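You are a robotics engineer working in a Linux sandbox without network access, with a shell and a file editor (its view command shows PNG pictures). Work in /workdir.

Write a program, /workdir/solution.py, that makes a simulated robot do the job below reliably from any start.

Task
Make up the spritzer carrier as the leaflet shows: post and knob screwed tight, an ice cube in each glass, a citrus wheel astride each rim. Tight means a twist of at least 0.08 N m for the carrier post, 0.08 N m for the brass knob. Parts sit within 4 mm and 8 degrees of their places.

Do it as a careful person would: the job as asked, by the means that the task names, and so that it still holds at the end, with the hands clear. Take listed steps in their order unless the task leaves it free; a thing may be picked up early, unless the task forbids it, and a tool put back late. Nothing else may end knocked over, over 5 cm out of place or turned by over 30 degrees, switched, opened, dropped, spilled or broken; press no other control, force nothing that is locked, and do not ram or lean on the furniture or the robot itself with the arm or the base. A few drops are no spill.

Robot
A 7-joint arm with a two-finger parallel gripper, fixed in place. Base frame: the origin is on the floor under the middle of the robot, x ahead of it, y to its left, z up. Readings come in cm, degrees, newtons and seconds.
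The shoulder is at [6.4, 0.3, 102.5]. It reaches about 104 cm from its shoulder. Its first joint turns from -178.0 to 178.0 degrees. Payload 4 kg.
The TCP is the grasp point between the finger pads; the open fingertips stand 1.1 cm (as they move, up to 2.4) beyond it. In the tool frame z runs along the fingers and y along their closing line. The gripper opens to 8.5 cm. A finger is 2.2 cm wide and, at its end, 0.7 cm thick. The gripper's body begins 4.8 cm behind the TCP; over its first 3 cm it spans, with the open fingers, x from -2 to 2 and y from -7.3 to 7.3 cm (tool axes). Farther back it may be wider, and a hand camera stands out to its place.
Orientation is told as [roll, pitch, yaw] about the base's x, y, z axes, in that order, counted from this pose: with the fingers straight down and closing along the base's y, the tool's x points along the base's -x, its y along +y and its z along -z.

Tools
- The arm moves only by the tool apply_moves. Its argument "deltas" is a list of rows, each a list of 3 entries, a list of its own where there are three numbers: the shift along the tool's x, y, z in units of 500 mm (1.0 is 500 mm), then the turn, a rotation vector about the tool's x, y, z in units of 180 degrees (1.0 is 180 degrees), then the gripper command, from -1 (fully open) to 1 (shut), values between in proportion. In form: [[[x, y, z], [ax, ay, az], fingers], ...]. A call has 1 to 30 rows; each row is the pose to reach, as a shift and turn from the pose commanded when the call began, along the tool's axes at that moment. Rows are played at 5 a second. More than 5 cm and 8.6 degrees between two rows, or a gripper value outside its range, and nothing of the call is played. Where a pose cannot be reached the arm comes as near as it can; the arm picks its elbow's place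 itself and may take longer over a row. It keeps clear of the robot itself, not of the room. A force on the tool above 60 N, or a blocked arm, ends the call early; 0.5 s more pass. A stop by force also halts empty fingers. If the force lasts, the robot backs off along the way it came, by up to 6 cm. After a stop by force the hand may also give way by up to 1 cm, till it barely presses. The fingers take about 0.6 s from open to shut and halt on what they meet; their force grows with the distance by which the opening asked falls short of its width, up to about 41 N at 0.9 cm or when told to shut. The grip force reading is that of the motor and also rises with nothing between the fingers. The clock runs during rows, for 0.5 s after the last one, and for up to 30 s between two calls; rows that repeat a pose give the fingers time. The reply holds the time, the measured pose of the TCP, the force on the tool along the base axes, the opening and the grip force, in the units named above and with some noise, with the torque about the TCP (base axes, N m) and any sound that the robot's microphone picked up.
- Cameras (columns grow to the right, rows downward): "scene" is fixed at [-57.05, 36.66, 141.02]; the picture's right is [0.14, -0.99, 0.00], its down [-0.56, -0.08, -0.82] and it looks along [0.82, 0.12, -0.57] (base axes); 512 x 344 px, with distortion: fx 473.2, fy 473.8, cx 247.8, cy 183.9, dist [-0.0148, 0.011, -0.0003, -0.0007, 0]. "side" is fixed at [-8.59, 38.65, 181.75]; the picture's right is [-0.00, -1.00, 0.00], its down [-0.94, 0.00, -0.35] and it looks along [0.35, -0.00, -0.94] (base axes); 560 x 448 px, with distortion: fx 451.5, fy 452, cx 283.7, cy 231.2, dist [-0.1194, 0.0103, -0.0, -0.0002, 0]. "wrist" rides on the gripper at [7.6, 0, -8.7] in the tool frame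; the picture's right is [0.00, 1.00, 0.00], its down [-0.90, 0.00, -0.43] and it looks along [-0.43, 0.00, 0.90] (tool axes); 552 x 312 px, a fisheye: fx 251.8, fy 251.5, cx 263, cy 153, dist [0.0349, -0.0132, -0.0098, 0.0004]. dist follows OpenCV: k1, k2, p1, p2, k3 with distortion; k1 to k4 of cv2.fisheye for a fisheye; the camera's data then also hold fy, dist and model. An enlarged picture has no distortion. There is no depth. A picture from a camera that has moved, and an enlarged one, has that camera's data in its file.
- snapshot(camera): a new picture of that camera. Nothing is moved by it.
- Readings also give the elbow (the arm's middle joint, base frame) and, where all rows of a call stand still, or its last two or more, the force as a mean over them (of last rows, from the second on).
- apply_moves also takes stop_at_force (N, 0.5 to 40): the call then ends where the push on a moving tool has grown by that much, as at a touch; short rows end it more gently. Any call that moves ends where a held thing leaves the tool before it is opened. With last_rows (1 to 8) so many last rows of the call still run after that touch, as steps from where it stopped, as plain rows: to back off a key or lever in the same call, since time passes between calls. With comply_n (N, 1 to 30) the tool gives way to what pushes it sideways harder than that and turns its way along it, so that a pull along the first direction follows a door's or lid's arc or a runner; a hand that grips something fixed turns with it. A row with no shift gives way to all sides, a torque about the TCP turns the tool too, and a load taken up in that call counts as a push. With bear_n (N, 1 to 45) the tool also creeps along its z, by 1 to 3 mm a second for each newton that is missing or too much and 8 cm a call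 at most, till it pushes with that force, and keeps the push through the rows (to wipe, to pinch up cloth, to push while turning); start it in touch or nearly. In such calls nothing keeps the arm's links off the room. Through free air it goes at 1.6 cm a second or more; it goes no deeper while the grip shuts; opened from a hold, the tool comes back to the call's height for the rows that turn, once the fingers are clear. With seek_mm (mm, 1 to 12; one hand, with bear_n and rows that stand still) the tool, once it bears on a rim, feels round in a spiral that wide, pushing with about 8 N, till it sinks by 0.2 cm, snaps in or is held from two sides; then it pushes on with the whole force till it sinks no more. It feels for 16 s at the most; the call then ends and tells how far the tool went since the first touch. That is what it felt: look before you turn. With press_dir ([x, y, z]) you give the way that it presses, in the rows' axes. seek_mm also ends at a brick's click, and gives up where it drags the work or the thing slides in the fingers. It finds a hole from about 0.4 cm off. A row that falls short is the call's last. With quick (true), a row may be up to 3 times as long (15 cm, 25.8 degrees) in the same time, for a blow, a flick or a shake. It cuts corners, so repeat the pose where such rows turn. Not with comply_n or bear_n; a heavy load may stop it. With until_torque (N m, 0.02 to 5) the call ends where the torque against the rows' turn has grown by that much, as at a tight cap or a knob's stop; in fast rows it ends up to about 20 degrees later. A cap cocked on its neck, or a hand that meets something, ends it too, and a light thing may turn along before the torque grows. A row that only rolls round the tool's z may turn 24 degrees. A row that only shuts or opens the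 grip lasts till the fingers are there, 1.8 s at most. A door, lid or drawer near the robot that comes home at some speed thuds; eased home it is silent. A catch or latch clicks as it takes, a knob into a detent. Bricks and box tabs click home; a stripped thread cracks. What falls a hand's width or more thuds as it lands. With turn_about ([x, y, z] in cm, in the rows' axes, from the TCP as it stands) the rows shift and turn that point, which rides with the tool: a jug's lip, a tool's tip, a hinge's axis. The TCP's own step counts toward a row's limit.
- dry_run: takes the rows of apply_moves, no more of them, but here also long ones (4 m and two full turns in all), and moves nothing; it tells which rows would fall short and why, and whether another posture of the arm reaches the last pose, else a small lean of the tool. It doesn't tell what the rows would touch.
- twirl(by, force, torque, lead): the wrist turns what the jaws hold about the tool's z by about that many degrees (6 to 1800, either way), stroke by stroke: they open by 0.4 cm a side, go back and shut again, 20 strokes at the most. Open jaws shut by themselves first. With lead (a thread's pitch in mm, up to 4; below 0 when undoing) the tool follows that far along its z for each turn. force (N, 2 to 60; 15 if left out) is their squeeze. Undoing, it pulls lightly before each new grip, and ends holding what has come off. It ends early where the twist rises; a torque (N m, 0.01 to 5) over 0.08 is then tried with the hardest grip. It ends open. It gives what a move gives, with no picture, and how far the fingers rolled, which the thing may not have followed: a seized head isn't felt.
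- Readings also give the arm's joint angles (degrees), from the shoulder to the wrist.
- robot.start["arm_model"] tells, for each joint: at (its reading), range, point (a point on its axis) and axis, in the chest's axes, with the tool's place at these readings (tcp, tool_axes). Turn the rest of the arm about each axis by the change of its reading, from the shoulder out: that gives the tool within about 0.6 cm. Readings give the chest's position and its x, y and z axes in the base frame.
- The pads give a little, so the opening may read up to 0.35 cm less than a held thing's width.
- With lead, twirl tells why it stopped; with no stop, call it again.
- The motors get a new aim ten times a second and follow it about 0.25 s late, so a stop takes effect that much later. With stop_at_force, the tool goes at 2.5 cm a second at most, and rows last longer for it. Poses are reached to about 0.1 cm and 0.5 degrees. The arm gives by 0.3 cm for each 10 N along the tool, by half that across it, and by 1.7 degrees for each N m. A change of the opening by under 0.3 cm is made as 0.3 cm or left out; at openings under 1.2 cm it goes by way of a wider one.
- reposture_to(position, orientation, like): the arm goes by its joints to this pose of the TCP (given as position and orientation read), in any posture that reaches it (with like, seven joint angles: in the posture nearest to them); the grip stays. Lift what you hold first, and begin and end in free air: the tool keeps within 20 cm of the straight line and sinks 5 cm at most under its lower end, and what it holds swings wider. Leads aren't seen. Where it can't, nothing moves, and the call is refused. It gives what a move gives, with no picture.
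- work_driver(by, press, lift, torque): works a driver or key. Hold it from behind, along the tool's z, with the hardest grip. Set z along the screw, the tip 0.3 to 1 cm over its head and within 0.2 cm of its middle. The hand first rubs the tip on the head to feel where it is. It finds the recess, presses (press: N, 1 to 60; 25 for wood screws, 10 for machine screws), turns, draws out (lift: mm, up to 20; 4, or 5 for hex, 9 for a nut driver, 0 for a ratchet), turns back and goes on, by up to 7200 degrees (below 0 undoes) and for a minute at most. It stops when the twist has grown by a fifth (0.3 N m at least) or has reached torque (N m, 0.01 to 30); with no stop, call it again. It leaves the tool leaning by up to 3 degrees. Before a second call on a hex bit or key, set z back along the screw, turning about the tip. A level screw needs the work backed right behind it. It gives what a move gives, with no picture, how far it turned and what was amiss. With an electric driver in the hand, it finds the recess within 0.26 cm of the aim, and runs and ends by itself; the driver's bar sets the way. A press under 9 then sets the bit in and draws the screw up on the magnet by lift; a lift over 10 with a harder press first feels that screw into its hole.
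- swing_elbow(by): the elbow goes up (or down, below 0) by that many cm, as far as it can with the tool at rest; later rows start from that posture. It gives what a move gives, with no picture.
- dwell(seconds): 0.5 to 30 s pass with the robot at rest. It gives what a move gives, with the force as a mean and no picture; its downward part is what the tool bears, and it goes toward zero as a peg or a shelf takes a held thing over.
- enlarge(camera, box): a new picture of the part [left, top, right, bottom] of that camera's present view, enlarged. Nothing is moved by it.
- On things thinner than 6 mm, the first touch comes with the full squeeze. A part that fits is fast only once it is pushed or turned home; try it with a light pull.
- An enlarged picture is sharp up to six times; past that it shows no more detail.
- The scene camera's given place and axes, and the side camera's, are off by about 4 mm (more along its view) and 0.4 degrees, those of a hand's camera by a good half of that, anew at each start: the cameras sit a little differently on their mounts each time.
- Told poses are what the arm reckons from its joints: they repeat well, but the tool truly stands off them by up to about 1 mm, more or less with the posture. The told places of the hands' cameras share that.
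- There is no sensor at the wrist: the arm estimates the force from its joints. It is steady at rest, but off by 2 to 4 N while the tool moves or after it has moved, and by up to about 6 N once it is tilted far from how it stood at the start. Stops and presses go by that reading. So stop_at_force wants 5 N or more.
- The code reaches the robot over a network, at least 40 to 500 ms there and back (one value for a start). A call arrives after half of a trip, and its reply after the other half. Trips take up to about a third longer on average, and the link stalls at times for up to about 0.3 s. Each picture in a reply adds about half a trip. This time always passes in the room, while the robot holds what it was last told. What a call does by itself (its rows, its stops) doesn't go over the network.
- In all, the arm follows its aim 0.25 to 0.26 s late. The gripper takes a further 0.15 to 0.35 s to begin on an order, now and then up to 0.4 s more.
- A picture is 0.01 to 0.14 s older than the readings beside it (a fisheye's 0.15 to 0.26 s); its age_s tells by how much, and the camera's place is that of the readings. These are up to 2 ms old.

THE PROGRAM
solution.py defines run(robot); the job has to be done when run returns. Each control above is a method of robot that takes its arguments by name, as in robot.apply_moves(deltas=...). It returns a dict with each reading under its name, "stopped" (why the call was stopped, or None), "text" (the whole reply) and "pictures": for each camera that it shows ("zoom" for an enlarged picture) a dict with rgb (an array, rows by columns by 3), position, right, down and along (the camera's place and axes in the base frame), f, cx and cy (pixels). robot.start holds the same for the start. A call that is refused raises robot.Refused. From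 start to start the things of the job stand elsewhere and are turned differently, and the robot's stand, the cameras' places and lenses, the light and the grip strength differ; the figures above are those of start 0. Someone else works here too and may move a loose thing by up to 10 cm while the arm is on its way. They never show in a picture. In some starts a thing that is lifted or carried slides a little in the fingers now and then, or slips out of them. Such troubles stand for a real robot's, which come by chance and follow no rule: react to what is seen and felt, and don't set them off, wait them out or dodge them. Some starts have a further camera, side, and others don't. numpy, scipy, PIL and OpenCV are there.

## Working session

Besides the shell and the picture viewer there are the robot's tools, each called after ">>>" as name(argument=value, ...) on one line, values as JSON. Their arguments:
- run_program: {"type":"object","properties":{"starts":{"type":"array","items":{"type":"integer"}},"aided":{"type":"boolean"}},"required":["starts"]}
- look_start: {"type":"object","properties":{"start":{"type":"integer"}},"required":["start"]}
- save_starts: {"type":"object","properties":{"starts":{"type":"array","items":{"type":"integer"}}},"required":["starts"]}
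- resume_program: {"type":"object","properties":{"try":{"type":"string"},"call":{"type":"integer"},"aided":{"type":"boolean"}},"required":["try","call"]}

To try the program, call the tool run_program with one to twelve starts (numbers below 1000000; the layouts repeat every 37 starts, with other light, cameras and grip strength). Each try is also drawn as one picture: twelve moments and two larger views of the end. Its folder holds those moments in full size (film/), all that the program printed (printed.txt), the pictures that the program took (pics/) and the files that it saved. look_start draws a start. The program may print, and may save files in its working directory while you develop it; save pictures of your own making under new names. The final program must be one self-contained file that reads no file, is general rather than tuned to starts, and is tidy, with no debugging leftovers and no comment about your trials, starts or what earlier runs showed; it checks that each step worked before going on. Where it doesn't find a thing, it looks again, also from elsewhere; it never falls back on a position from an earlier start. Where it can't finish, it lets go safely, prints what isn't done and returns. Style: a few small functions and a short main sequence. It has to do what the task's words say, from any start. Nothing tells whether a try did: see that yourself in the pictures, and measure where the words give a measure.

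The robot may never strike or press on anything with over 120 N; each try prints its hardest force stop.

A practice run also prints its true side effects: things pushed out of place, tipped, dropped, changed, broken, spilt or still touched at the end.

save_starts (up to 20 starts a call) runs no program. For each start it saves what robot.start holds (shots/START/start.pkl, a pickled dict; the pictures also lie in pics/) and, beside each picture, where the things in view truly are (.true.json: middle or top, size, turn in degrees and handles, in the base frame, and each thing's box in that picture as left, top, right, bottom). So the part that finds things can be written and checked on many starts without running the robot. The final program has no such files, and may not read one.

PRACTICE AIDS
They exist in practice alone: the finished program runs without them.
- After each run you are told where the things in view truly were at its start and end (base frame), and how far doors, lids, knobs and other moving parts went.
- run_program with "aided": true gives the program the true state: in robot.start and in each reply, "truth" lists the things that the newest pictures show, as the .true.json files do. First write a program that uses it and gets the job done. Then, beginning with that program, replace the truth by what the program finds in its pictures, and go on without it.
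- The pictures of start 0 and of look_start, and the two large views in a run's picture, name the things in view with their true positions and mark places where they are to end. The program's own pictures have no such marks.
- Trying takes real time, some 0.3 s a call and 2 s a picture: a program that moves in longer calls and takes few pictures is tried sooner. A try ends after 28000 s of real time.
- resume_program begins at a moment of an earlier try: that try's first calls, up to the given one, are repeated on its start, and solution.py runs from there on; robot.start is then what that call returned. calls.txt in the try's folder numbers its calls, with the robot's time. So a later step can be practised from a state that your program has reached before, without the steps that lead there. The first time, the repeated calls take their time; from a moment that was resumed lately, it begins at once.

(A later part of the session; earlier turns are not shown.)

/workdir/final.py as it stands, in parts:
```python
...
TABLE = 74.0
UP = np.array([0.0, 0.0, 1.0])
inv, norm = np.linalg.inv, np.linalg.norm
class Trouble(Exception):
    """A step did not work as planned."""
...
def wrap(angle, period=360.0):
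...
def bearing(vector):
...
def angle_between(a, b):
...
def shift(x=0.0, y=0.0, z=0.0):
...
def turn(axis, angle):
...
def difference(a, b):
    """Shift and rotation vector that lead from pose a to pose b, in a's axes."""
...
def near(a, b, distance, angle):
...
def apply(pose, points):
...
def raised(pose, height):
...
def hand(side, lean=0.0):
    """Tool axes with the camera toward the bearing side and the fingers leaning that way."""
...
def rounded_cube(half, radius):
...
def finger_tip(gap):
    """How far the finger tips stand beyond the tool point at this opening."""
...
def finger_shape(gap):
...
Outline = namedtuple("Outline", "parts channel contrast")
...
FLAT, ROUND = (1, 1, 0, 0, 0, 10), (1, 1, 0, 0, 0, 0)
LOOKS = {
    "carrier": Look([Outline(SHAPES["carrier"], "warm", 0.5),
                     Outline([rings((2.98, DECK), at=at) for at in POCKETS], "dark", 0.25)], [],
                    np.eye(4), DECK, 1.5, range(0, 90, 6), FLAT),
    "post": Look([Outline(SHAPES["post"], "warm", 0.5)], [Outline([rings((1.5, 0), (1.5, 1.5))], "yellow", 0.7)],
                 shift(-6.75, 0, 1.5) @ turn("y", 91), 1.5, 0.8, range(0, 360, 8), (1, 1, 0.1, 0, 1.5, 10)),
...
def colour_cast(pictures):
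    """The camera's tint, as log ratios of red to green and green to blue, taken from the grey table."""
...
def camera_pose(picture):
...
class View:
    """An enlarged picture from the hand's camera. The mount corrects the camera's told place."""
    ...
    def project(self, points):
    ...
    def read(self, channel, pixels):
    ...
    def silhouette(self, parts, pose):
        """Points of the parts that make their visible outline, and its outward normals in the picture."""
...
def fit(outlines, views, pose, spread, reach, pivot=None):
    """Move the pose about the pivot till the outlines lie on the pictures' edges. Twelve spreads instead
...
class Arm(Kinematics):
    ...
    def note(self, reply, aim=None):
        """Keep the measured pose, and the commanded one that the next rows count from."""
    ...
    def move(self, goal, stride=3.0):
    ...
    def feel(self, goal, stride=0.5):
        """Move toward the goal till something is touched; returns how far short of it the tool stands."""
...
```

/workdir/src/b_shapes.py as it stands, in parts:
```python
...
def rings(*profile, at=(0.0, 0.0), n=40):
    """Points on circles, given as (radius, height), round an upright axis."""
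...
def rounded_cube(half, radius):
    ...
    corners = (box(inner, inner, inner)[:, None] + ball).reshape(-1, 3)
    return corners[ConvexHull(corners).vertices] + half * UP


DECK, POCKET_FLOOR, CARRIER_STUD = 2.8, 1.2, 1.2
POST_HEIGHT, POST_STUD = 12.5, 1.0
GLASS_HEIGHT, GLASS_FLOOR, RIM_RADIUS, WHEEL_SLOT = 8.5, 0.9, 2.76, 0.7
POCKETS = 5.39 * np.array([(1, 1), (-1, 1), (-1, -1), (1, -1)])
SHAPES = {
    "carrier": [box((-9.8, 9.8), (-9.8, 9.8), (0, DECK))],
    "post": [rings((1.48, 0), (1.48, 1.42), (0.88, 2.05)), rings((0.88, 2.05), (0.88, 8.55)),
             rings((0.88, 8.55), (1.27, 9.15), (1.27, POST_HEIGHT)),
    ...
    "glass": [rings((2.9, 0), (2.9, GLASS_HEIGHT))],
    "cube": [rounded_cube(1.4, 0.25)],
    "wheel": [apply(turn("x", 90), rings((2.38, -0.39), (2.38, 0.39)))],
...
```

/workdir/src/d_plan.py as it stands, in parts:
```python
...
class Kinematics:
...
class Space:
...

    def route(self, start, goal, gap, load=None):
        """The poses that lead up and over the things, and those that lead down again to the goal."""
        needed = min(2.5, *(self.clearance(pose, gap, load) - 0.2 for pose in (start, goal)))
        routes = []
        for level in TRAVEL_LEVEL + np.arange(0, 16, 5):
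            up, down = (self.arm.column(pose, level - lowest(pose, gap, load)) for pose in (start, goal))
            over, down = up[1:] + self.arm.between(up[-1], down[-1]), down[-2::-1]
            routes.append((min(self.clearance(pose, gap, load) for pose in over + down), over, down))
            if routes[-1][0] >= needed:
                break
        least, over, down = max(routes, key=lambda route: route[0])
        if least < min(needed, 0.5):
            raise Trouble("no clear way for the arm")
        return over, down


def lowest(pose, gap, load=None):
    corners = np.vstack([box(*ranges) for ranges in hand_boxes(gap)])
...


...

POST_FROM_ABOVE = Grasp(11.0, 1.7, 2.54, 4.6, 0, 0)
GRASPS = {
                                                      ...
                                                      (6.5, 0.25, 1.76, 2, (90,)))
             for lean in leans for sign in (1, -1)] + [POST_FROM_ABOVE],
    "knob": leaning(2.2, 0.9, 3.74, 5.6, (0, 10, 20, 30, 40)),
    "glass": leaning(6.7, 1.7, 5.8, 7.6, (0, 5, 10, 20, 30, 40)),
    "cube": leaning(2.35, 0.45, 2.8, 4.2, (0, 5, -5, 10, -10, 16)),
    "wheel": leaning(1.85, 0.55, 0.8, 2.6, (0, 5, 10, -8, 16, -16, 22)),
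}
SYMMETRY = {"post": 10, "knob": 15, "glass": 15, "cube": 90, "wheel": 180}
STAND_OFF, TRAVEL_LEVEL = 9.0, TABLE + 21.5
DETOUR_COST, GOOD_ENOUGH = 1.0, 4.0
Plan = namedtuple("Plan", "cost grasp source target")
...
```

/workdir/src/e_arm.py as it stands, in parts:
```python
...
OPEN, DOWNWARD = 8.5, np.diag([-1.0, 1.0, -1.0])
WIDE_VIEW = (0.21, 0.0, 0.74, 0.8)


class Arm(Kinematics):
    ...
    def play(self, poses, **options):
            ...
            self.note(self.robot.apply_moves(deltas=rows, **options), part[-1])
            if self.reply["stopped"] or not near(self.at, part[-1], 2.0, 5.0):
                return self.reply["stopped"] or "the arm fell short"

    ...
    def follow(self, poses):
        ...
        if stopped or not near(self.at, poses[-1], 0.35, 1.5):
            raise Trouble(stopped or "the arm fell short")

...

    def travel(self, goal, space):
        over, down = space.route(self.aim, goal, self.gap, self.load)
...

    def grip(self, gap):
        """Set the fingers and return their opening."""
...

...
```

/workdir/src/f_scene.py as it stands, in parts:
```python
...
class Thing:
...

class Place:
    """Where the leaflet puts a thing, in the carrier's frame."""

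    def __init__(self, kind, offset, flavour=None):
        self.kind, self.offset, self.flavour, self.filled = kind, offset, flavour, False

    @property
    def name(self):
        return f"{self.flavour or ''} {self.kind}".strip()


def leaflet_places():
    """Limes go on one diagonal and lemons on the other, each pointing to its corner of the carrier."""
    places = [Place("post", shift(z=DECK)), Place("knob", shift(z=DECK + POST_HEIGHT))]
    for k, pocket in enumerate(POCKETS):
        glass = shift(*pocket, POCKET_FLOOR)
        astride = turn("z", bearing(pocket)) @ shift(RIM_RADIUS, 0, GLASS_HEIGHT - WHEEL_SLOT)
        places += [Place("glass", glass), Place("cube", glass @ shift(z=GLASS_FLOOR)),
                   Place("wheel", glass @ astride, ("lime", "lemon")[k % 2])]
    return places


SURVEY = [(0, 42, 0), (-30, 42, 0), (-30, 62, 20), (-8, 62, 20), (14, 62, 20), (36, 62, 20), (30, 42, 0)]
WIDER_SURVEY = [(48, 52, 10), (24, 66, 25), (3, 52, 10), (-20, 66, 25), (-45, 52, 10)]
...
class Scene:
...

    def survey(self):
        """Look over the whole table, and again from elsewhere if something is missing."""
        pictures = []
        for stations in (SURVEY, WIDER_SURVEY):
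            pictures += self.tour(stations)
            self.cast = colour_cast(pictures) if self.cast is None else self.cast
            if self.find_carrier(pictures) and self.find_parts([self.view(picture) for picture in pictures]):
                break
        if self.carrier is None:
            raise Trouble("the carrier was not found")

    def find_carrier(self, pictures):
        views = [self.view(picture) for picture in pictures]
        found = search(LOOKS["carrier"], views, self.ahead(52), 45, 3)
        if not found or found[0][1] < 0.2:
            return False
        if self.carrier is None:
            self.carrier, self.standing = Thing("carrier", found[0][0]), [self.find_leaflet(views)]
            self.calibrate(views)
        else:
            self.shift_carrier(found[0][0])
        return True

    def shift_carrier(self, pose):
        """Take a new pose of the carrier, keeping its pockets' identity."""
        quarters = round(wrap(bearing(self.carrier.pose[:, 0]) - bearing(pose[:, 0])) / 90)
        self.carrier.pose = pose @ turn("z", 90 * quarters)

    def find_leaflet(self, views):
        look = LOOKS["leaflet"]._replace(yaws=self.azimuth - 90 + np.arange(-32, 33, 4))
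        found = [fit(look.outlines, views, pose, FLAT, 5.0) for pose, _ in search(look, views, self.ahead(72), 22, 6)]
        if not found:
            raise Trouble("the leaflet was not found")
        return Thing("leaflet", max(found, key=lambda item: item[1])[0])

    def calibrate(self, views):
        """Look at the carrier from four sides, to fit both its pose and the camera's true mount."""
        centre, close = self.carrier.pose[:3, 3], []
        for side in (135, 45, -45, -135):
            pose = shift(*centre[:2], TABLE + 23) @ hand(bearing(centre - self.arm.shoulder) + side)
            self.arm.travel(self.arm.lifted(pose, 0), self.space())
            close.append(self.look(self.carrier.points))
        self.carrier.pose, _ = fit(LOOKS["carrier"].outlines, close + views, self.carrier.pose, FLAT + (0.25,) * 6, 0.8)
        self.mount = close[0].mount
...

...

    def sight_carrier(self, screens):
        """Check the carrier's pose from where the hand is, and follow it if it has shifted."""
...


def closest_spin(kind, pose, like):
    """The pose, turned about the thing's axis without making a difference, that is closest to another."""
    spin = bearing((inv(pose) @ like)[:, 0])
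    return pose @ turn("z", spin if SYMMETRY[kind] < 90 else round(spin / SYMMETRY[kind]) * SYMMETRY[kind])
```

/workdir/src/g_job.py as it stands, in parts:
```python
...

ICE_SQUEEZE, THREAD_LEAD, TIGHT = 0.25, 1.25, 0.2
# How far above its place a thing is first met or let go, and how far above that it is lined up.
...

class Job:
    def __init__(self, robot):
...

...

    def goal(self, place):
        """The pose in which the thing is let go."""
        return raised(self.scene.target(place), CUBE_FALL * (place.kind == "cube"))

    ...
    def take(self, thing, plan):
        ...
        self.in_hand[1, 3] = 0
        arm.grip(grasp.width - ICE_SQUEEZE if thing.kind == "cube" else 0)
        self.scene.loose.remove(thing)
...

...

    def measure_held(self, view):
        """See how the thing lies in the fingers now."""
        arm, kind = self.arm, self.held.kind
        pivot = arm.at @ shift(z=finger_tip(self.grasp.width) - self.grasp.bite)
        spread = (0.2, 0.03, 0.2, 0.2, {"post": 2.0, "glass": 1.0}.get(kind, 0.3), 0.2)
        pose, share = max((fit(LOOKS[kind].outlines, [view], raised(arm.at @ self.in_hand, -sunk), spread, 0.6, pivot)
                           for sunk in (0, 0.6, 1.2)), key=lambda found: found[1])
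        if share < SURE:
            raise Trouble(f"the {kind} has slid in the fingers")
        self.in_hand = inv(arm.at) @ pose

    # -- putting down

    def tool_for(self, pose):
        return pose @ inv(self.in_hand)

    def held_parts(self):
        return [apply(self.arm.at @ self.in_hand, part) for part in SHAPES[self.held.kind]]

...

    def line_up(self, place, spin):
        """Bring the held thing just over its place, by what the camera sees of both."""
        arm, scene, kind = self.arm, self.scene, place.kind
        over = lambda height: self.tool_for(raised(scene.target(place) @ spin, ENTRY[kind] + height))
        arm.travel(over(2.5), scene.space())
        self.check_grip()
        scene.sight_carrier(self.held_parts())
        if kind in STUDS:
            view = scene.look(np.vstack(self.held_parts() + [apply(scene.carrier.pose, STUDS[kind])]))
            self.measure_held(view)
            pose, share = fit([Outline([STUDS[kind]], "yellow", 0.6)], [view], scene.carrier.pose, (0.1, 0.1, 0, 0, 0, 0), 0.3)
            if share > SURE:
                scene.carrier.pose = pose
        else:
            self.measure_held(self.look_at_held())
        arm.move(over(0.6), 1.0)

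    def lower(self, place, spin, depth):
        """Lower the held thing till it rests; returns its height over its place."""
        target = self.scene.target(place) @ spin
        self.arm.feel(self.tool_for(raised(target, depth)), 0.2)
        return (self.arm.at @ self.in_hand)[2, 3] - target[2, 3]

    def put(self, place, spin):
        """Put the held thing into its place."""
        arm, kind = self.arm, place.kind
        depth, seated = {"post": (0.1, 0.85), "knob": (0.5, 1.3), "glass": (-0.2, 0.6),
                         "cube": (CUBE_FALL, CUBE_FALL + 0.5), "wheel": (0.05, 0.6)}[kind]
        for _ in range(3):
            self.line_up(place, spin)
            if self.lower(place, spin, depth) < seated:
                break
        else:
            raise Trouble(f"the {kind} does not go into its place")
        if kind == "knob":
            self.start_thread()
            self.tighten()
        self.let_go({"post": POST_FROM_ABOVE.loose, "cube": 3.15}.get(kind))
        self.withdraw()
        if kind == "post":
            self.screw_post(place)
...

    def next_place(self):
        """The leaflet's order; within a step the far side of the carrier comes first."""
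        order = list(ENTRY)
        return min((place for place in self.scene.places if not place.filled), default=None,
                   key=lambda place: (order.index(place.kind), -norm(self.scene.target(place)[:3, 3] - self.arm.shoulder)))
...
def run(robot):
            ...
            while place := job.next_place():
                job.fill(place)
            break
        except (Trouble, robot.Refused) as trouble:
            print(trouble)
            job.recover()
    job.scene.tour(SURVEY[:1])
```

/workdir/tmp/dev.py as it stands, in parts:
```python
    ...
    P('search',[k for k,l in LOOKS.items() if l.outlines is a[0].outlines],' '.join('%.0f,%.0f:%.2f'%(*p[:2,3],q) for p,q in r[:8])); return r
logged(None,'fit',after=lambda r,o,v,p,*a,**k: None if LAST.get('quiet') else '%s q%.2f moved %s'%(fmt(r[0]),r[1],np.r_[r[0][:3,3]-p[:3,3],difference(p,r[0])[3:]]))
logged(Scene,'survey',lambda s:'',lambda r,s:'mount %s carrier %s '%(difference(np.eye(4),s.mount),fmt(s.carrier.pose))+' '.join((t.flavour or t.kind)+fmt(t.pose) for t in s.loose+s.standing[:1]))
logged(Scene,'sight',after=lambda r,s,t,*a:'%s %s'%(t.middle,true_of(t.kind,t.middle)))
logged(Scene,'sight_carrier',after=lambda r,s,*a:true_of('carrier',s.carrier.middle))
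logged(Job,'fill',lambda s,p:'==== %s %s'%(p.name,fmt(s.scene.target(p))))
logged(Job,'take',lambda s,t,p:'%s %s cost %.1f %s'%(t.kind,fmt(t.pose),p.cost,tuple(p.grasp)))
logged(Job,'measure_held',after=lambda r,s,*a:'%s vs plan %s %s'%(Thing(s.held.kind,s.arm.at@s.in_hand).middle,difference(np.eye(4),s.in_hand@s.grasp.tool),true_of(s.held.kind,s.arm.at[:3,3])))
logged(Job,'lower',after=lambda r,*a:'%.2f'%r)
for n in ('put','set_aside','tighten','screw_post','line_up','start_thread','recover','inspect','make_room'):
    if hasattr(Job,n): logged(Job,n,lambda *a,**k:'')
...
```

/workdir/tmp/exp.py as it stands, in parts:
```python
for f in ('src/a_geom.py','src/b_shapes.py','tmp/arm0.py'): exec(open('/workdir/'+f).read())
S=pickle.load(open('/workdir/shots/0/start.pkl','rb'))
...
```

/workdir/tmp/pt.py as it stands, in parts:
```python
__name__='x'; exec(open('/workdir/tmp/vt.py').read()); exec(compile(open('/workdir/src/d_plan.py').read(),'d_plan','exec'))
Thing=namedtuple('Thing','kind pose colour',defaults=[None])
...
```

>>> resume_program(try="014_start5", call=225, aided=true)

```text
start 5: the program ran to its end; ended at 1132 s after 291 calls; force stops 0; side effects: sp ice broken; picture: runs/021_start5/film.png
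truly, at the start (base frame, cm): spritzer carrier middle [41.4, 31.5, 76.0], turned -151.0 degrees; spritzer glass middle [18.5, 43.7, 78.2], turned 124.0 degrees; berry ice cube middle [53.2, 17.3, 75.9], turned -69.0 degrees; lime wheel middle [66.9, 31.1, 76.9], turned 62.0 degrees; spritzer glass middle [32.9, 51.5, 78.2], turned 127.0 degrees; berry ice cube middle [56.0, 11.9, 75.9], turned -65.0 degrees; lemon wheel middle [71.5, 28.7, 76.9], turned 62.0 degrees; spritzer glass middle [35.0, 63.6, 78.2], turned -159.0 degrees; berry ice cube middle [58.5, 20.0, 75.9], turned -61.0 degrees; lime wheel middle [76.0, 26.2, 76.9], turned 62.0 degrees; spritzer glass middle [20.1, 69.6, 78.2], turned 18.0 degrees; berry ice cube middle [61.3, 14.7, 75.9], turned -57.0 degrees; lemon wheel middle [80.6, 23.7, 76.9], turned 62.0 degrees; carrier post middle [11.7, 54.8, 75.4], turned 128.0 degrees; brass knob middle [48.7, 53.7, 75.6], turned 146.0 degrees
truly, at the end (base frame, cm): spritzer carrier middle [41.1, 31.7, 76.0], turned -170.0 degrees; spritzer glass middle [45.6, 37.9, 79.4], turned -137.0 degrees; berry ice cube middle [34.9, 36.2, 77.5], turned 10.0 degrees; lime wheel middle [66.9, 31.1, 76.9], turned 62.0 degrees; spritzer glass middle [47.4, 27.3, 79.4], turned 137.0 degrees; berry ice cube middle [48.0, 27.2, 77.5], turned 99.0 degrees; lemon wheel middle [71.5, 28.7, 76.9], turned 62.0 degrees; spritzer glass middle [34.9, 36.1, 79.4], turned 121.0 degrees; berry ice cube middle [57.7, 16.7, 75.9], turned -28.0 degrees; lime wheel middle [76.0, 26.2, 76.9], turned 62.0 degrees; spritzer glass middle [36.7, 25.5, 79.4], turned -47.0 degrees; berry ice cube middle [45.6, 37.9, 77.5], turned -80.0 degrees; lemon wheel middle [80.6, 23.7, 76.9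], turned 62.0 degrees; carrier post middle [41.1, 31.7, 83.6], turned -100.0 degrees; brass knob middle [41.1, 31.7, 91.0], turned 95.0 degrees; ice dish middle [57.2, 16.0, 74.6], turned -63.0 degrees
0.9 3.15 0.0,0.1/0/0(5.2) -0.3,1.6/-18/0(5.3) -0.2,-0.0/0/0(5.3) 0.0,0.1/0/0(5.3) 0.1,0.2/3/0(5.3) 0.0,-0.0/0/0(5.3) 0.0,0.0/-4/0(5.3) -2.8,-0.1/-1/90(5.3) -0.7,0.2/3/90(5.3)
1.7 3.15 1.9,-3.6/43/90(6.1) -0.0,-0.0/-23/90(6.0) 0.0,0.0/0/90(0.0) 0.0,0.0/0/90(0.0) 0.0,0.0/0/90(0.0) 0.0,0.0/0/90(0.0) 0.0,0.0/0/90(0.0) 0.0,0.0/0/90(0.0) 0.0,0.0/0/90(0.0)
2.3 3.15 0.0,0.0/0/90(0.0) 0.0,0.0/0/90(0.0) 0.0,0.0/0/90(0.0) 0.0,0.0/0/90(0.0) 0.0,0.0/0/90(0.0) 0.0,0.0/0/90(0.0) 0.0,0.0/0/90(0.0) 0.0,0.0/0/90(0.0) 0.0,0.0/0/90(0.0)
1.7 3.0 0.0,0.0/0/90(0.0) 0.0,0.0/0/90(0.0) 0.0,0.0/0/90(0.0) 0.0,0.0/0/90(0.0) 0.0,0.0/0/90(0.0) 0.0,0.0/0/90(0.0) 0.0,0.0/0/90(0.0) 0.0,0.0/0/90(0.0) 0.0,0.0/0/90(0.0)
```

```bash
cd /workdir && cat > tmp/x1.py <<'E'
class Mini(Arm):
    def __init__(s,robot):
        s.robot=robot; s.load=None; r=robot.dwell(seconds=0.5); s.note(r); s.gap=r['finger_gap']
        s.lens=robot.snapshot(camera='wrist')['pictures']['wrist']; s.camera=inv(s.at)@camera_pose(s.lens)
def run(robot):
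    a=Mini(robot); home=a.at.copy()
    a.move(raised(home,21))
    side=54.6
    def truth():
        t=robot.snapshot(camera='wrist')['truth']
        x=min((x for x in t if 'glass' in x['name']),key=lambda x:norm(np.array(x['centre'])[:2]-[36.7,25.5])); return x['centre'],x['tilt']
    for gap in (2.0,2.4,2.68,2.98,3.2):
        g=shift(36.7,25.5,83.7+finger_tip(gap))@hand(side)
        a.gap=gap; a.move(raised(g,14 if gap==2 else 1)); a.move(raised(g,1))
        a.feel(raised(g,-4.5),0.2); r=robot.dwell(seconds=0.5)
        print(gap,'depth %.2f'%(g[2,3]-a.at[2,3]),r['wrist_force'],r['finger_gap'],r['grasp_force'],truth())
        if gap==2.68:
            p=np.array([36.7,25.5,84]); c=robot.start['pictures']['scene'] if 'scene' in robot.start['pictures'] else robot.snapshot(camera='scene')['pictures']['scene']
            q=apply(inv(camera_pose(c)),p); u=c['f']*q[:2]/q[2]+[c['cx'],c['cy']]
            cv2.imwrite('z.png',robot.enlarge(camera='scene',box=[int(v) for v in (*(u-30),*(u+30))])['pictures']['zoom']['rgb'][...,::-1])
        a.move(raised(g,1))
E
cat final.py tmp/x1.py > solution.py
```

```text
(no output)
```

>>> resume_program(try="014_start5", call=225, aided=true)

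```text
start 5: the program ran to its end; ended at 849 s after 40 calls; force stops 0; side effects: none; picture: runs/022_start5/film.png
truly, at the start (base frame, cm): spritzer carrier middle [41.4, 31.5, 76.0], turned -151.0 degrees; spritzer glass middle [18.5, 43.7, 78.2], turned 124.0 degrees; berry ice cube middle [53.2, 17.3, 75.9], turned -69.0 degrees; lime wheel middle [66.9, 31.1, 76.9], turned 62.0 degrees; spritzer glass middle [32.9, 51.5, 78.2], turned 127.0 degrees; berry ice cube middle [56.0, 11.9, 75.9], turned -65.0 degrees; lemon wheel middle [71.5, 28.7, 76.9], turned 62.0 degrees; spritzer glass middle [35.0, 63.6, 78.2], turned -159.0 degrees; berry ice cube middle [58.5, 20.0, 75.9], turned -61.0 degrees; lime wheel middle [76.0, 26.2, 76.9], turned 62.0 degrees; spritzer glass middle [20.1, 69.6, 78.2], turned 18.0 degrees; berry ice cube middle [61.3, 14.7, 75.9], turned -57.0 degrees; lemon wheel middle [80.6, 23.7, 76.9], turned 62.0 degrees; carrier post middle [11.7, 54.8, 75.4], turned 128.0 degrees; brass knob middle [48.7, 53.7, 75.6], turned 146.0 degrees
truly, at the end (base frame, cm): spritzer carrier middle [41.1, 31.7, 76.0], turned -170.0 degrees; spritzer glass middle [45.6, 37.9, 79.4], turned -137.0 degrees; berry ice cube middle [34.9, 36.2, 77.5], turned 10.0 degrees; lime wheel middle [66.9, 31.1, 76.9], turned 62.0 degrees; spritzer glass middle [47.4, 27.3, 79.4], turned 137.0 degrees; berry ice cube middle [48.0, 27.2, 77.5], turned 99.0 degrees; lemon wheel middle [71.5, 28.7, 76.9], turned 62.0 degrees; spritzer glass middle [34.9, 36.1, 79.4], turned 121.0 degrees; berry ice cube middle [58.5, 20.0, 75.9], turned -61.0 degrees; lime wheel middle [76.0, 26.2, 76.9], turned 62.0 degrees; spritzer glass middle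 [36.7, 25.5, 79.4], turned -47.0 degrees; berry ice cube middle [45.6, 37.9, 77.5], turned -80.0 degrees; lemon wheel middle [80.6, 23.7, 76.9], turned 62.0 degrees; carrier post middle [41.1, 31.7, 83.6], turned -100.0 degrees; brass knob middle [41.1, 31.7, 91.0], turned 95.0 degrees; ice dish middle [57.2, 16.0, 74.6], turned -63.0 degrees
2.0 depth 1.99 [0.3, 0.0, 3.0] 2.0 0.1 ([36.7, 25.5, 79.4], 0)
2.4 depth 1.01 [0.5, -0.7, -0.1] 2.37 0.0 ([36.7, 25.5, 79.5], 0)
2.68 depth 0.68 [0.0, 0.2, -0.9] 2.67 0.1 ([36.7, 25.5, 79.4], 0)
2.98 depth 0.66 [-0.7, 0.0, 0.5] 3.0 0.1 ([36.7, 25.5, 79.4], 0)
3.2 depth 0.20 [-0.9, -0.5, 0.9] 3.28 0.3 ([36.7, 25.5, 79.5], 0)
```

```bash
cd /workdir && grep -A1 -E '^(touch|twirl)' runs/011_start0/log.txt | cut -c1-130 | grep -v '^--' | paste - - | sed 's/T \[.*gap/gap/; s/q \[.*truth//' | cut -c1-200; grep -E 'lower|touch|over stud|seek' runs/009_start0/log.txt | cut -c1-120; python3 - <<'E'
import sys; sys.path.insert(0,'tmp')
import rec
R=rec.load('013_start0'); n=len(R); rec.sheet([R[i]['rgb'] for i in (n-4,n-3,n-2)],'tmp/a.png',3,520)
E
```

```text
touch 0.5 t 348.9 [24.31, 36.86, 94.18] [0.0, 0.1, -89.8] F [-0.3, 1.2, 0.2] gap 3.81 41.2  [('brass knob', [24.3, 36.8, 92.0], -137.0, 0, [90.3, 93.6])]
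touch 0.3 t 353.6 [24.17, 36.81, 94.18] [0.0, 0.0, -90.3] F [-2.5, 0.4, 1.4] gap 3.81 40.8  [('brass knob', [24.2, 36.7, 92.0], -137.0, 0, [90.3, 93.6])]
touch 0.2 t 358.1 [24.05, 36.91, 94.16] [0.0, -0.1, -89.8] F [-1.5, 1.0, 0.9] gap 3.81 41.0  [('brass knob', [24.1, 36.8, 92.0], -137.0, 0, [90.3, 93.6])]
touch 0.1 t 362.7 [23.86, 36.98, 93.97] [0.2, 0.2, -89.8] F [-0.6, 2.8, 0.5] gap 3.81 40.7  [('brass knob', [23.9, 36.9, 91.7], -137.0, 0, [90.1, 93.4])]
touch -0.3 t 368.3 [23.59, 36.92, 93.96] [0.0, -0.3, -90.2] F [0.2, 0.6, 1.3] gap 3.81 40.8  [('brass knob', [23.6, 36.9, 91.7], -137.0, 0, [90.1, 93.4])]
touch -0.2 t 374.4 [23.72, 36.85, 94.19] [-0.1, 0.2, -90.1] F [0.0, 1.6, 0.0] gap 3.81 41.1  [('brass knob', [23.7, 36.8, 92.0], -137.0, 0, [90.3, 93.6])]
touch -0.1 t 378.9 [23.76, 36.84, 94.21] [0.0, -0.3, -90.0] F [-2.0, 1.4, 0.9] gap 3.81 40.9  [('brass knob', [23.8, 36.8, 92.0], -137.0, 0, [90.3, 93.6])]
touch 0.0 t 383.4 [23.86, 36.91, 94.18] [0.0, 0.2, -90.0] F [-0.7, 0.7, 0.5] gap 3.81 40.8  [('brass knob', [23.9, 36.9, 92.0], -137.0, 1, [90.3, 93.6])]
twirl t 436.1 [23.81, 37.08, 93.89] [0.0, 0.3, 89.6] F [0.0, -0.1, 0.8] gap 5.68 0.0  [('brass knob', [23.8, 37.1, 91.6], -139.0, 0, [89.9, 93.2])]
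twirl t 498.8 [23.79, 37.11, 93.7] [-0.4, -0.3, 89.7] F [0.0, 0.6, 0.9] gap 5.68 0.0  [('brass knob', [23.8, 37.1, 91.3], -139.0, 0, [89.7, 93.0])]
twirl t 561.4 [23.83, 37.07, 93.58] [0.3, 0.0, 90.1] F [-0.6, 0.3, 0.6] gap 5.64 0.0  [('brass knob', [23.8, 37.1, 91.1], -139.0, 0, [89.4, 92.7])]
twirl t 590.6 [23.84, 37.08, 93.55] [0.4, 0.2, 129.8] F [-0.4, 0.8, 0.8] gap 5.64 0.1  [('brass knob', [23.8, 37.1, 91.0], 24.0, 0, [89.3, 92.6])]
over stud t 47.1 [23.45, 37.79, 90.26] [-0.2, 0.2, -120.1] F [-1.0, 1.0, -0.9] T [-0.09, -0.17, -0.06] gap 2.6 40.7 q [5
touch t 50.4 [23.38, 37.74, 89.09] [0.1, -0.1, -120.0] F [-2.1, 1.1, 1.7] T [-0.05, -0.27, -0.09] gap 2.6 40.9 q [56.9, 
seek t 63.6 [23.87, 36.85, 89.05] [-0.1, 0.8, -120.0] F [3.5, 7.9, 6.2] T [-0.04, -0.16, -0.16] gap 2.57 40.7 q [55.3, 2
```

View /workdir/tmp/a.png

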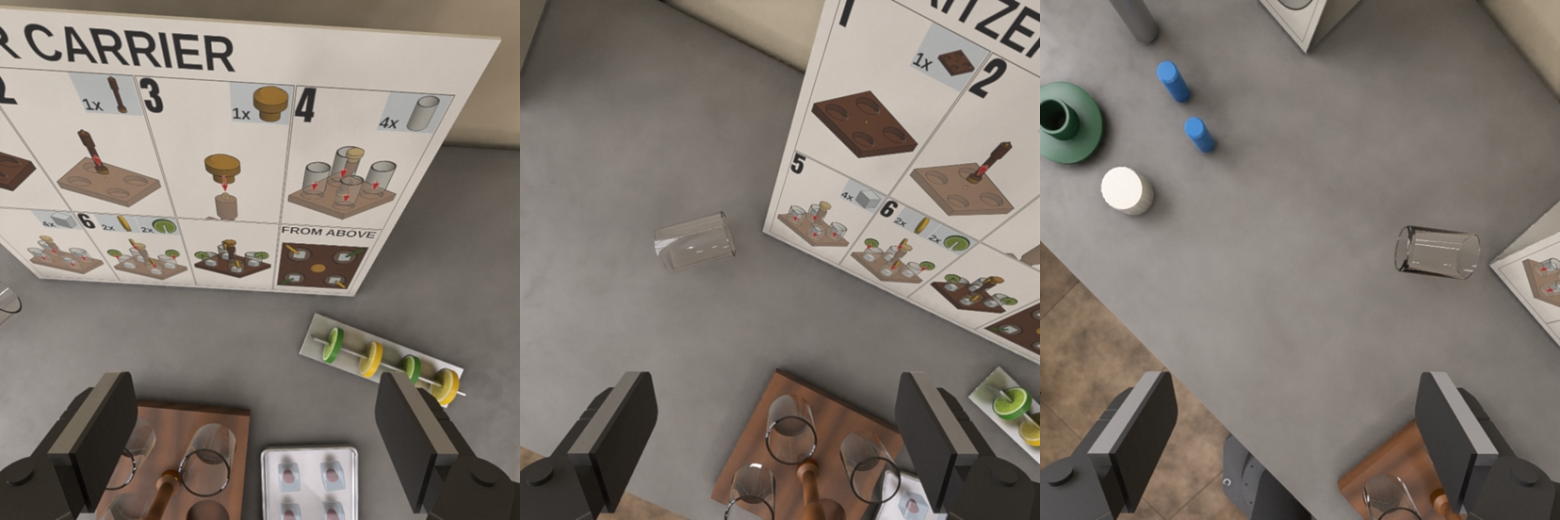

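```bash
cd /workdir && cat > tmp/off.py <<'E'
import sys; sys.path.insert(0,'/workdir/tmp')
import rec
exec(open('/workdir/final.py').read())
np.set_printoptions(precision=2,suppress=True,linewidth=200,sign=' ')
def mk(r,screens=()):
    r=dict(r,fingers=[apply(r['tool'],p) for p in finger_shape(r['gap'])])
    return View(r,r['cast'] if r['cast'] is not None else colour_cast([r]),r['mount'] if r['mount'] is not None else np.eye(4),r['fingers']+list(screens))
def true(r,kind,xyz):
    ts=[t for t in r['truth'] or [] if kind in t['name'].split()[-1]]
    return min(ts,key=lambda t:norm(np.array(t['centre'])-xyz)) if ts else None
def draw(r,v,outs,pose,col=(0,255,0),im=None):
    im=r['rgb'].copy() if im is None else im
    for o in outs:
        p,_=v.silhouette(o.parts,pose)
        if len(p):
            for u in v.project(apply(pose,p)): cv2.circle(im,(int(round(u[0]*4)),int(round(u[1]*4))),5,col,-1,cv2.LINE_AA,2)
    return im
def fmt(p): return '(%.2f %.2f %.2f|%.1f t%.1f)'%(*p[:3,3],bearing(p[:,0]) if abs(p[2,2])>.7 else bearing(p[:,2]),angle_between(p[:3,2],UP))
E
cat > tmp/t.py <<'E'
exec(open('/workdir/tmp/off.py').read())
S=[r for run in ('014_start3','014_start5') for r in rec.load(run) if r['held'] and r['held'][0]=='cube' and 'look_at_held' in r['where']]
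S=S[:5]+S[6:7]
for half,rad in ((1.4,.25),(1.4,.4),(1.38,.25),(1.37,.2),(1.36,.15),(1.35,.25)):
    c=rounded_cube(half,rad); c[:,2]+=1.4-half; o=[Outline([c],'cool',0.1)]; out=[]; ims=[]
    for r in S:
        v=mk(r); p0=r['tool']@r['held'][1]; p=p0
        for i in range(3): p,q=fit(o,[v],p,(.3,.1,.3,.3,.3,.3),0.3)
        out.append(np.r_[(p[:3,3]-p0[:3,3])@r['tool'][:3,:3],q]); ims.append(draw(r,v,o,p))
    print(half,rad,np.mean(out,0),np.std(out,0))
    if half==1.4 and rad==.25: rec.sheet(ims[:3],'tmp/a.png',3,480)
E
python3 tmp/t.py
```

```text
1.4 0.25 [-0.09  0.05  0.14  0.87] [ 0.04  0.04  0.05  0.05]
1.4 0.4 [ 0.19  0.04 -0.29  0.84] [ 0.04  0.07  0.04  0.01]
1.38 0.25 [ 0.02  0.05 -0.04  0.87] [ 0.04  0.04  0.05  0.05]
1.37 0.2 [-0.01  0.04  0.02  0.9 ] [ 0.04  0.05  0.05  0.04]
1.36 0.15 [-0.04  0.03  0.06  0.9 ] [ 0.04  0.04  0.05  0.03]
1.35 0.25 [ 0.19  0.05 -0.29  0.87] [ 0.04  0.05  0.05  0.04]
```

View /workdir/tmp/a.png

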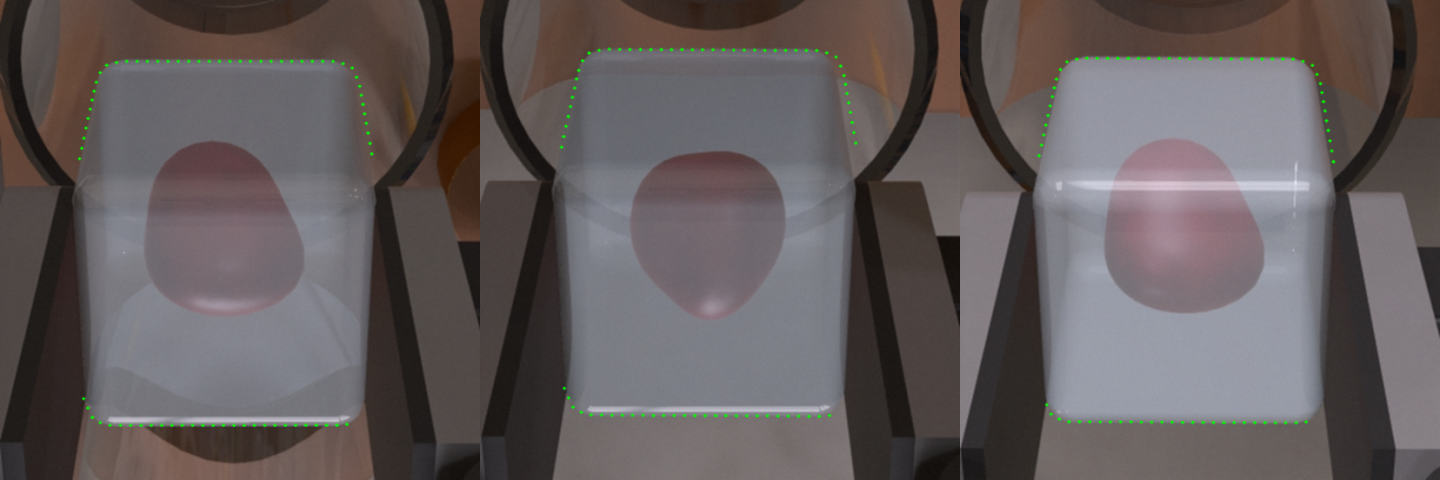

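```bash
cd /workdir && cat > tmp/sub.py <<'E'
def sub(f,a,b):
    f='/workdir/'+f; s=open(f).read(); assert s.count(a)==1,(f,a,s.count(a)); open(f,'w').write(s.replace(a,b))
def between(f,a,b,new):
    f='/workdir/'+f; s=open(f).read(); i=s.index(a); j=s.index(b,i) if b else len(s); open(f,'w').write(s[:i]+new+s[j:])
E
python3 - <<'E'
exec(open('/workdir/tmp/sub.py').read())
sub('src/b_shapes.py','return corners[ConvexHull(corners).vertices] + half * UP','return corners[ConvexHull(corners).vertices]')
sub('src/b_shapes.py','[rounded_cube(1.4, 0.25)]','[rounded_cube(1.37, 0.2) + 1.4 * UP]')
between('src/d_plan.py','    def route(self','def lowest','''    def route(self, start, goal, gap, load=None):
        """The poses that lead up and over the things, and those that lead down again. A load is carried low."""
        routes = []
        for level in (10.5, 13, 16.5) * (load is not None) + (21.5, 26, 31):
            up, down = (self.arm.column(pose, TABLE + level - lowest(pose, gap, load)) for pose in (start, goal))
            over = self.arm.between(up[-1], down[-1])
            room = min(min(self.clearance(pose, gap, load), lowest(pose, gap, load) - TABLE - 7) for pose in over)
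            routes.append((room, up[1:] + over, down[-2::-1]))
            if room > 2.5:
                break
        room, over, down = max(routes, key=lambda route: route[0])
        if room < 0.8:
            raise Trouble("no clear way for the arm")
        return over, down


''')
sub('src/d_plan.py','STAND_OFF, TRAVEL_LEVEL = 9.0, TABLE + 21.5\nDETOUR_COST, GOOD_ENOUGH = 1.0, 4.0','STAND_OFF, DETOUR_COST, GOOD_ENOUGH = 9.0, 1.0, 4.0')
sub('src/d_plan.py','leaning(2.35, 0.45, 2.8, 4.2,','leaning(2.0, 0.6, 2.8, 4.2,')
sub('src/d_plan.py','POST_FROM_ABOVE = Grasp(11.0, 1.7, 2.54, 4.6, 0, 0)','FROM_ABOVE = {"post": Grasp(11.0, 1.7, 2.54, 4.6, 0, 0), "knob": Grasp(2.2, 1.2, 3.74, 5.6, 0, 0)}')
sub('src/d_plan.py','[POST_FROM_ABOVE]','[FROM_ABOVE["post"]]')
sub('src/d_plan.py','leaning(2.2, 0.9, 3.74, 5.6, (0, 10, 20, 30, 40))','[FROM_ABOVE["knob"]] + leaning(2.2, 0.9, 3.74, 5.6, (10, 20, 30, 40))')
sub('src/d_plan.py','leaning(1.85, 0.55, 0.8, 2.6,','leaning(1.6, 0.6, 0.8, 2.6,')

sub('src/e_arm.py','''            if self.reply["stopped"] or not near''','''            if "left the tool" in (self.reply["stopped"] or ""):
                raise Trouble("the thing has slipped from the fingers")
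            if self.reply["stopped"] or not near''')
sub('src/e_arm.py','return self.reply["stopped"] or "the arm fell short"','return self.reply["stopped"] or FELL_SHORT')
sub('src/e_arm.py','raise Trouble(stopped or "the arm fell short")','raise Trouble(stopped or FELL_SHORT)')
sub('src/e_arm.py','WIDE_VIEW = (0.21, 0.0, 0.74, 0.8)\n','WIDE_VIEW = (0.21, 0.0, 0.74, 0.8)\nFELL_SHORT = "the arm fell short"\n')
between('src/e_arm.py','    def travel(self','    def grip','''    def raise_elbow(self):
        """Undo the elbow's drift to the side, with the tool at rest."""
        if abs(self.reply["joint angles"][2]) > 20:
            self.note(self.robot.swing_elbow(by=30), self.aim)

    def cross(self, goal, space):
        """Go up and over the things till above the goal; returns the poses that lead down to it."""
        for _ in range(3):
            over, down = space.route(self.aim, goal, self.gap, self.load)
            stopped = self.play(over + over[-1:])
            if stopped not in (None, FELL_SHORT):
                break
            self.raise_elbow()
            if not stopped:
                return down
        raise Trouble(stopped)

    def travel(self, goal, space):
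        if down := self.cross(goal, space):
            self.follow(down)

    def twirl(self):
        """Screw the thing between the fingers on by two turns; tells whether it has become tight."""
        self.note(self.robot.twirl(by=720, force=30, torque=0.2, lead=1.25))
        self.gap = self.reply["finger_gap"]
        return "rose to the torque" in (self.reply["stopped"] or "")

''')

between('src/f_scene.py','class Place:','SURVEY = ','''class Place:
    """Where the leaflet puts a thing, in the carrier's frame, and from over which pocket it is seen."""

    def __init__(self, kind, offset, pocket=0, flavour=None):
        self.kind, self.offset, self.pocket, self.flavour = kind, offset, pocket, flavour
        self.name = f"{flavour or ''} {kind}".strip()
        self.tried, self.filled, self.fast = False, False, kind not in STUDS


def leaflet_places():
    """Limes go on one diagonal and lemons on the other, each pointing to its corner of the carrier."""
    places = [Place("post", shift(z=DECK)), Place("knob", shift(z=DECK + POST_HEIGHT))]
    for k, pocket in enumerate(POCKETS):
        glass = shift(*pocket, POCKET_FLOOR)
        astride = turn("z", bearing(pocket)) @ shift(RIM_RADIUS, 0, GLASS_HEIGHT - WHEEL_SLOT)
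        places += [Place("glass", glass, k), Place("cube", glass @ shift(z=GLASS_FLOOR), k),
                   Place("wheel", glass @ astride, k, ("lime", "lemon")[k % 2])]
    return places


STUDS = {"post": rings((0.36, DECK), (0.36, DECK + CARRIER_STUD)),
         "knob": rings((0.36, DECK + POST_HEIGHT), (0.36, DECK + POST_HEIGHT + POST_STUD))}
''')
between('src/f_scene.py','    def survey(self','    def find_leaflet','''    def survey(self):
        """Look over the whole table, and again from elsewhere if something is missing."""
        pictures, ready = [], False
        for stations in (SURVEY, WIDER_SURVEY):
            pictures += self.tour(stations)
            self.cast = colour_cast(pictures) if self.cast is None else self.cast
            ready = ready or self.find_carrier(pictures)
            if ready and self.find_parts([self.view(picture) for picture in pictures]):
                return
        if not ready:
            raise Trouble("the carrier was not found")

    def find_carrier(self, pictures):
        if self.mount is not None:
            self.track_carrier(pictures, radius=25)
            self.inspect([place for place in self.places if place.tried])
            return True
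        views = [self.view(picture) for picture in pictures]
        found = search(LOOKS["carrier"], views, self.ahead(52), 45, 3)
        if found and found[0][1] > SURE:
            self.carrier, self.standing = Thing("carrier", found[0][0]), [self.find_leaflet(views)]
            self.calibrate(views)
        return self.mount is not None

    def track_carrier(self, pictures, screens=(), radius=3):
        """Follow the carrier if it has shifted or turned, keeping its pockets' identity."""
        look, before = LOOKS["carrier"], self.carrier.pose

        def refit(pose):
            pose = closest_spin("carrier", pose, before)
            hidden = [part for thing in self.placed() for part in Thing(thing.kind, pose @ inv(before) @ thing.pose).parts]
            return fit(look.outlines, [self.view(p, [*screens, *hidden]) for p in pictures], pose, FLAT, 0.8)

        found = [refit(before)]
        if found[0][1] < 0.7:
            views = [self.view(picture, screens) for picture in pictures]
            found += [refit(pose) for pose, _ in search(look._replace(outlines=look.outlines[:1]), views, before[:, 3], radius, 2)]
        pose, share = max(found, key=lambda item: item[1])
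        if share < 0.45:
            raise Trouble("the carrier is no longer where it was")
        self.carrier.pose = pose

''')
between('src/f_scene.py','    def calibrate(self','        self.carrier.pose, _ = fit','''    def picture_over(self, pocket):
        """A picture of the carrier with the camera straight above one of its pockets."""
        arm, spot = self.arm, apply(self.carrier.pose, np.r_[POCKETS[pocket], 33])
        ahead = bearing(spot - arm.shoulder)
        side = ahead + np.clip(wrap(bearing(spot - self.carrier.middle) - ahead), -135, 135)
        arm.gap = OPEN
        arm.travel(arm.lifted(shift(*spot) @ hand(side, 12) @ shift(*-arm.camera[:3, 3]), 0), self.space())
        return arm.picture(self.carrier.points)

    def pictures_over(self, pockets):
        ahead = bearing(self.carrier.middle - self.arm.shoulder) - bearing(self.carrier.pose[:, 0])
        return {k: self.picture_over(k) for k in sorted(pockets, key=lambda k: wrap(bearing(POCKETS[k]) - ahead))}

    def inspect(self, places):
        """See from above which of these places hold their things."""
        pictures = self.pictures_over({place.pocket for place in places})
        if pictures:
            self.track_carrier(pictures.values())
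        for place in places:
            self.judge(place, self.view(pictures[place.pocket]))

    def judge(self, place, view):
        target, outlines = self.target(place), LOOKS[place.kind].outlines
        if place.kind == "post":
            outlines = [Outline(SHAPES["post"][-1:], "yellow", 0.6)]
        spread, starts = {"glass": ((0.3, 0.3, 0.1, 0, 0, 0), [np.eye(4)]),
                          "cube": ((0.5, 0.5, 0, 0, 0, 15), [turn("z", yaw) for yaw in (0, 30, -30)]),
                          "wheel": ((0.3, 0.3, 0.1, 0, 0, 5), [np.eye(4)])
                          }.get(place.kind, ((0.05, 0.05, 0.5, 0, 0, 0), [shift(z=0.4)]))
        pose, share = max((fit(outlines, [view], target @ start, spread, 0.7) for start in starts), key=lambda item: item[1])
        if place.kind in STUDS:
            place.filled = place.fast or share > SURE
        else:
            place.filled = share > SURE and (place.kind == "cube" or near(pose, target, 0.4, 8))
        return pose, share

    def calibrate(self, views):
        """Look at the carrier from four sides, to fit both its pose and the camera's true mount."""
        close = [self.view(picture) for picture in self.pictures_over(range(4)).values()]
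''')
between('src/f_scene.py','    def sight_carrier','def closest_spin','\n')
sub('src/f_scene.py','\n\n\n\ndef closest_spin' if '\n\n\n\ndef closest_spin' in open('/workdir/src/f_scene.py').read() else '\n\n\ndef closest_spin','\n\n\ndef closest_spin')
sub('src/d_plan.py','SYMMETRY = {"post": 10,','SYMMETRY = {"carrier": 90, "post": 10,')

between('src/g_job.py','ICE_SQUEEZE,','class Job','''# Ice is crushed unless the fingers stop just short of its width; inside a glass they have little room to open.
ICE_GRIP, ICE_RELEASE = 2.68, 3.0
# How far above its place a thing first meets it, how low it is brought, and below what height it is seated.
Entry = namedtuple("Entry", "meets lowest seated")
ENTRY = {"post": Entry(CARRIER_STUD, 0.1, 0.85), "knob": Entry(POST_STUD, 0.5, 1.3),
         "glass": Entry(DECK - POCKET_FLOOR, -0.2, 0.6), "cube": Entry(GLASS_HEIGHT - GLASS_FLOOR, 5.75, 6.6),
         "wheel": Entry(3.1, 0.05, 0.6)}


''')
sub('src/g_job.py','CUBE_FALL * (place.kind == "cube")','ENTRY["cube"].lowest * (place.kind == "cube")')
sub('src/g_job.py','grasp.width - ICE_SQUEEZE if','ICE_GRIP if')
between('src/g_job.py','    def measure_held','    # -- putting','''    def measure_held(self, view):
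        """See how the thing lies in the fingers now, as it may have slid down or tilted."""
        arm, kind = self.arm, self.held.kind
        pinch = apply(arm.at, [0, 0, finger_tip(self.grasp.width) - self.grasp.bite])
        pivot = shift(*pinch) @ turn("z", bearing(arm.at[:, 1]) - 90)
        spread = {"post": (0.2, 0.03, 0.3, 0.2, 2, 0.2), "glass": (0.1, 0.03, 0.5, 0.2, 1.5, 0.2)}.get(kind, (0.06, 0.03, 0.4, 0.2, 0.5, 0.2))
        found = []
        for sunk in (0, 0.6, 1.2, 1.8):
            found.append(fit(LOOKS[kind].outlines, [view], raised(arm.at @ self.in_hand, -sunk), spread, 0.6, pivot))
            if found[-1][1] > 0.75:
                break
        pose, share = max(found, key=lambda item: item[1])
        if share < SURE:
            raise Trouble(f"the {kind} has slid in the fingers")
        self.in_hand = inv(arm.at) @ pose
        arm.load = apply(self.in_hand, SKINS[kind])

''')
between('src/g_job.py','    def line_up','    def next_place','''    def line_up(self, place, spin):
        """Bring the held thing just over its place, by what the camera sees of both."""
        arm, scene, kind = self.arm, self.scene, place.kind

        def over(height):
            return self.tool_for(raised(scene.target(place) @ spin, ENTRY[kind].meets + height))

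        arm.cross(over(2.5), scene.space())
        self.check_grip()
        scene.track_carrier([arm.picture(scene.carrier.points)], self.held_parts())
        arm.follow(arm.column(over(2.5), arm.at[2, 3] - over(2.5)[2, 3])[::-1])
        if kind in STUDS:
            view = scene.look(np.vstack(self.held_parts() + [apply(scene.carrier.pose, STUDS[kind])]))
            self.measure_held(view)
            pose, share = fit([Outline([STUDS[kind]], "yellow", 0.6)], [view], scene.carrier.pose, (0.1, 0.1, 0, 0, 0, 0), 0.3)
            if share > SURE:
                scene.carrier.pose = pose
        else:
            self.measure_held(self.look_at_held())
        arm.move(over(0.6), 1.0)

    def lower(self, place, spin):
        """Lower the held thing till it rests; returns its height over its place."""
        target = self.scene.target(place) @ spin
        self.arm.feel(self.tool_for(raised(target, ENTRY[place.kind].lowest)), 0.2)
        return (self.arm.at @ self.in_hand)[2, 3] - target[2, 3]

    def put(self, place, spin):
        """Put the held thing into its place; the knob is turned a little, till its thread has taken."""
        arm, kind = self.arm, place.kind
        place.tried = True
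        if kind == "knob":
            spin = inv(self.scene.target(place)) @ self.wound_up(self.scene.target(place))
        for _ in range(3):
            self.line_up(place, spin)
            if self.lower(place, spin) < ENTRY[kind].seated:
                break
        else:
            raise Trouble(f"the {kind} does not go into its place")
        if kind == "knob":
            arm.play([arm.aim @ turn("z", angle) for angle in range(0, 200, 15)], bear_n=5)
        self.let_go({"post": FROM_ABOVE["post"].loose, "cube": ICE_RELEASE}.get(kind))
        place.filled = True
        self.withdraw()

    # -- screwing

    def wound_up(self, pose):
        """The pose turned so that the wrist, holding the thing from above, has room for a long stroke."""
        return shift(*pose[:3, 3]) @ turn("z", bearing(pose[:3, 3] - self.arm.shoulder) + 80)

    def screw(self, place):
        arm, grasp = self.arm, FROM_ABOVE[place.kind]
        tool = self.wound_up(raised(self.scene.target(place), ENTRY[place.kind].meets / 3)) @ grasp.tool
        arm.gap = grasp.loose
        arm.travel(raised(tool, 6), self.scene.space())
        if arm.feel(tool) > 0.4:
            raise Trouble(f"the {place.kind} does not stand on its stud")
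        for _ in range(6):
            place.fast = arm.twirl()
            if place.fast:
                return self.withdraw()
            arm.follow(arm.between(arm.aim, self.wound_up(arm.at) @ hand(0)))
            arm.raise_elbow()
        raise Trouble(f"the {place.kind} does not get tight")

    # -- one step

    def bring(self, place):
        for _ in range(3):
            plan, thing = self.choose(place)
            spin = inv(self.goal(place)) @ plan.target
            self.take(thing, plan)
            if norm(spin[:3, 3]) < 0.01:
                return self.put(place, spin)
            self.set_aside(plan.target)
        raise Trouble(f"the {place.name} could not be brought within reach")

    def fill(self, place):
        if not place.filled:
            self.bring(place)
        if not place.fast:
            self.screw(place)
        self.scene.inspect([place])
        if not place.filled:
            raise Trouble(f"the {place.name} does not sit in its place")

''')
sub('src/g_job.py','if not place.filled), default=None','if not (place.filled and place.fast)), default=None')
sub('src/g_job.py','''                job.fill(place)
            break
''','''                job.fill(place)
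            job.scene.inspect(job.scene.places)
            if not job.next_place():
                break
''')
d=open('/workdir/tmp/dev.py').read()
d=d.replace("logged(Scene,'sight_carrier',after=lambda r,s,*a:true_of('carrier',s.carrier.middle))","""logged(Scene,'track_carrier',after=lambda r,s,*a,**k:fmt(s.carrier.pose)+true_of('carrier',s.carrier.middle))
logged(Scene,'judge',after=lambda r,s,p,v:'%s %s q%.2f off %s %s'%(p.name,p.filled,r[1],difference(s.target(p),r[0]),true_of(p.kind,Thing(p.kind,s.target(p)).middle)))""")
d=d.replace("'tighten','screw_post','line_up','start_thread','recover','inspect',","'screw','line_up','recover',")
d=d.replace("if LAST.get('quiet') else","if LAST.get('quiet') or 1 else")
d=d.replace("logged(Job,'measure_held',after=lambda r,s,*a:'%s vs plan","""_fit=fit
def fit(*a,**k):
    r=_fit(*a,**k); LAST['q']=(LAST.get('q',[])+['%.2f'%r[1]])[-4:]; return r
def qs():
    q=LAST.pop('q',[]); return 'q'+','.join(q)+' '
logged(Job,'measure_held',after=lambda r,s,*a:qs()+'%s vs plan""").replace("lambda r,s,*a,**k:fmt(s.carrier.pose)","lambda r,s,*a,**k:qs()+fmt(s.carrier.pose)")
open('/workdir/tmp/dev.py','w').write(d)
E
./build.sh; cat > tmp/lg.sh <<'E'
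#!/bin/sh
# brief log: lg.sh run [pattern]
awk '/^ *#/ && !/stopped|heard|swing|twirl|repost/ {next} /^ *search/ {next} /^ *(put|line_up) *$/ {next} {print}' /workdir/runs/$1/log.txt | sed 's/; the commanded pose.*//; s/the force on the tool changed by as much as was asked/touch/; s/{[^}]*}//; s/  */ /g' | cut -c1-${2:-175}
E
chmod +x tmp/lg.sh
```

```text
1171 final.py
```

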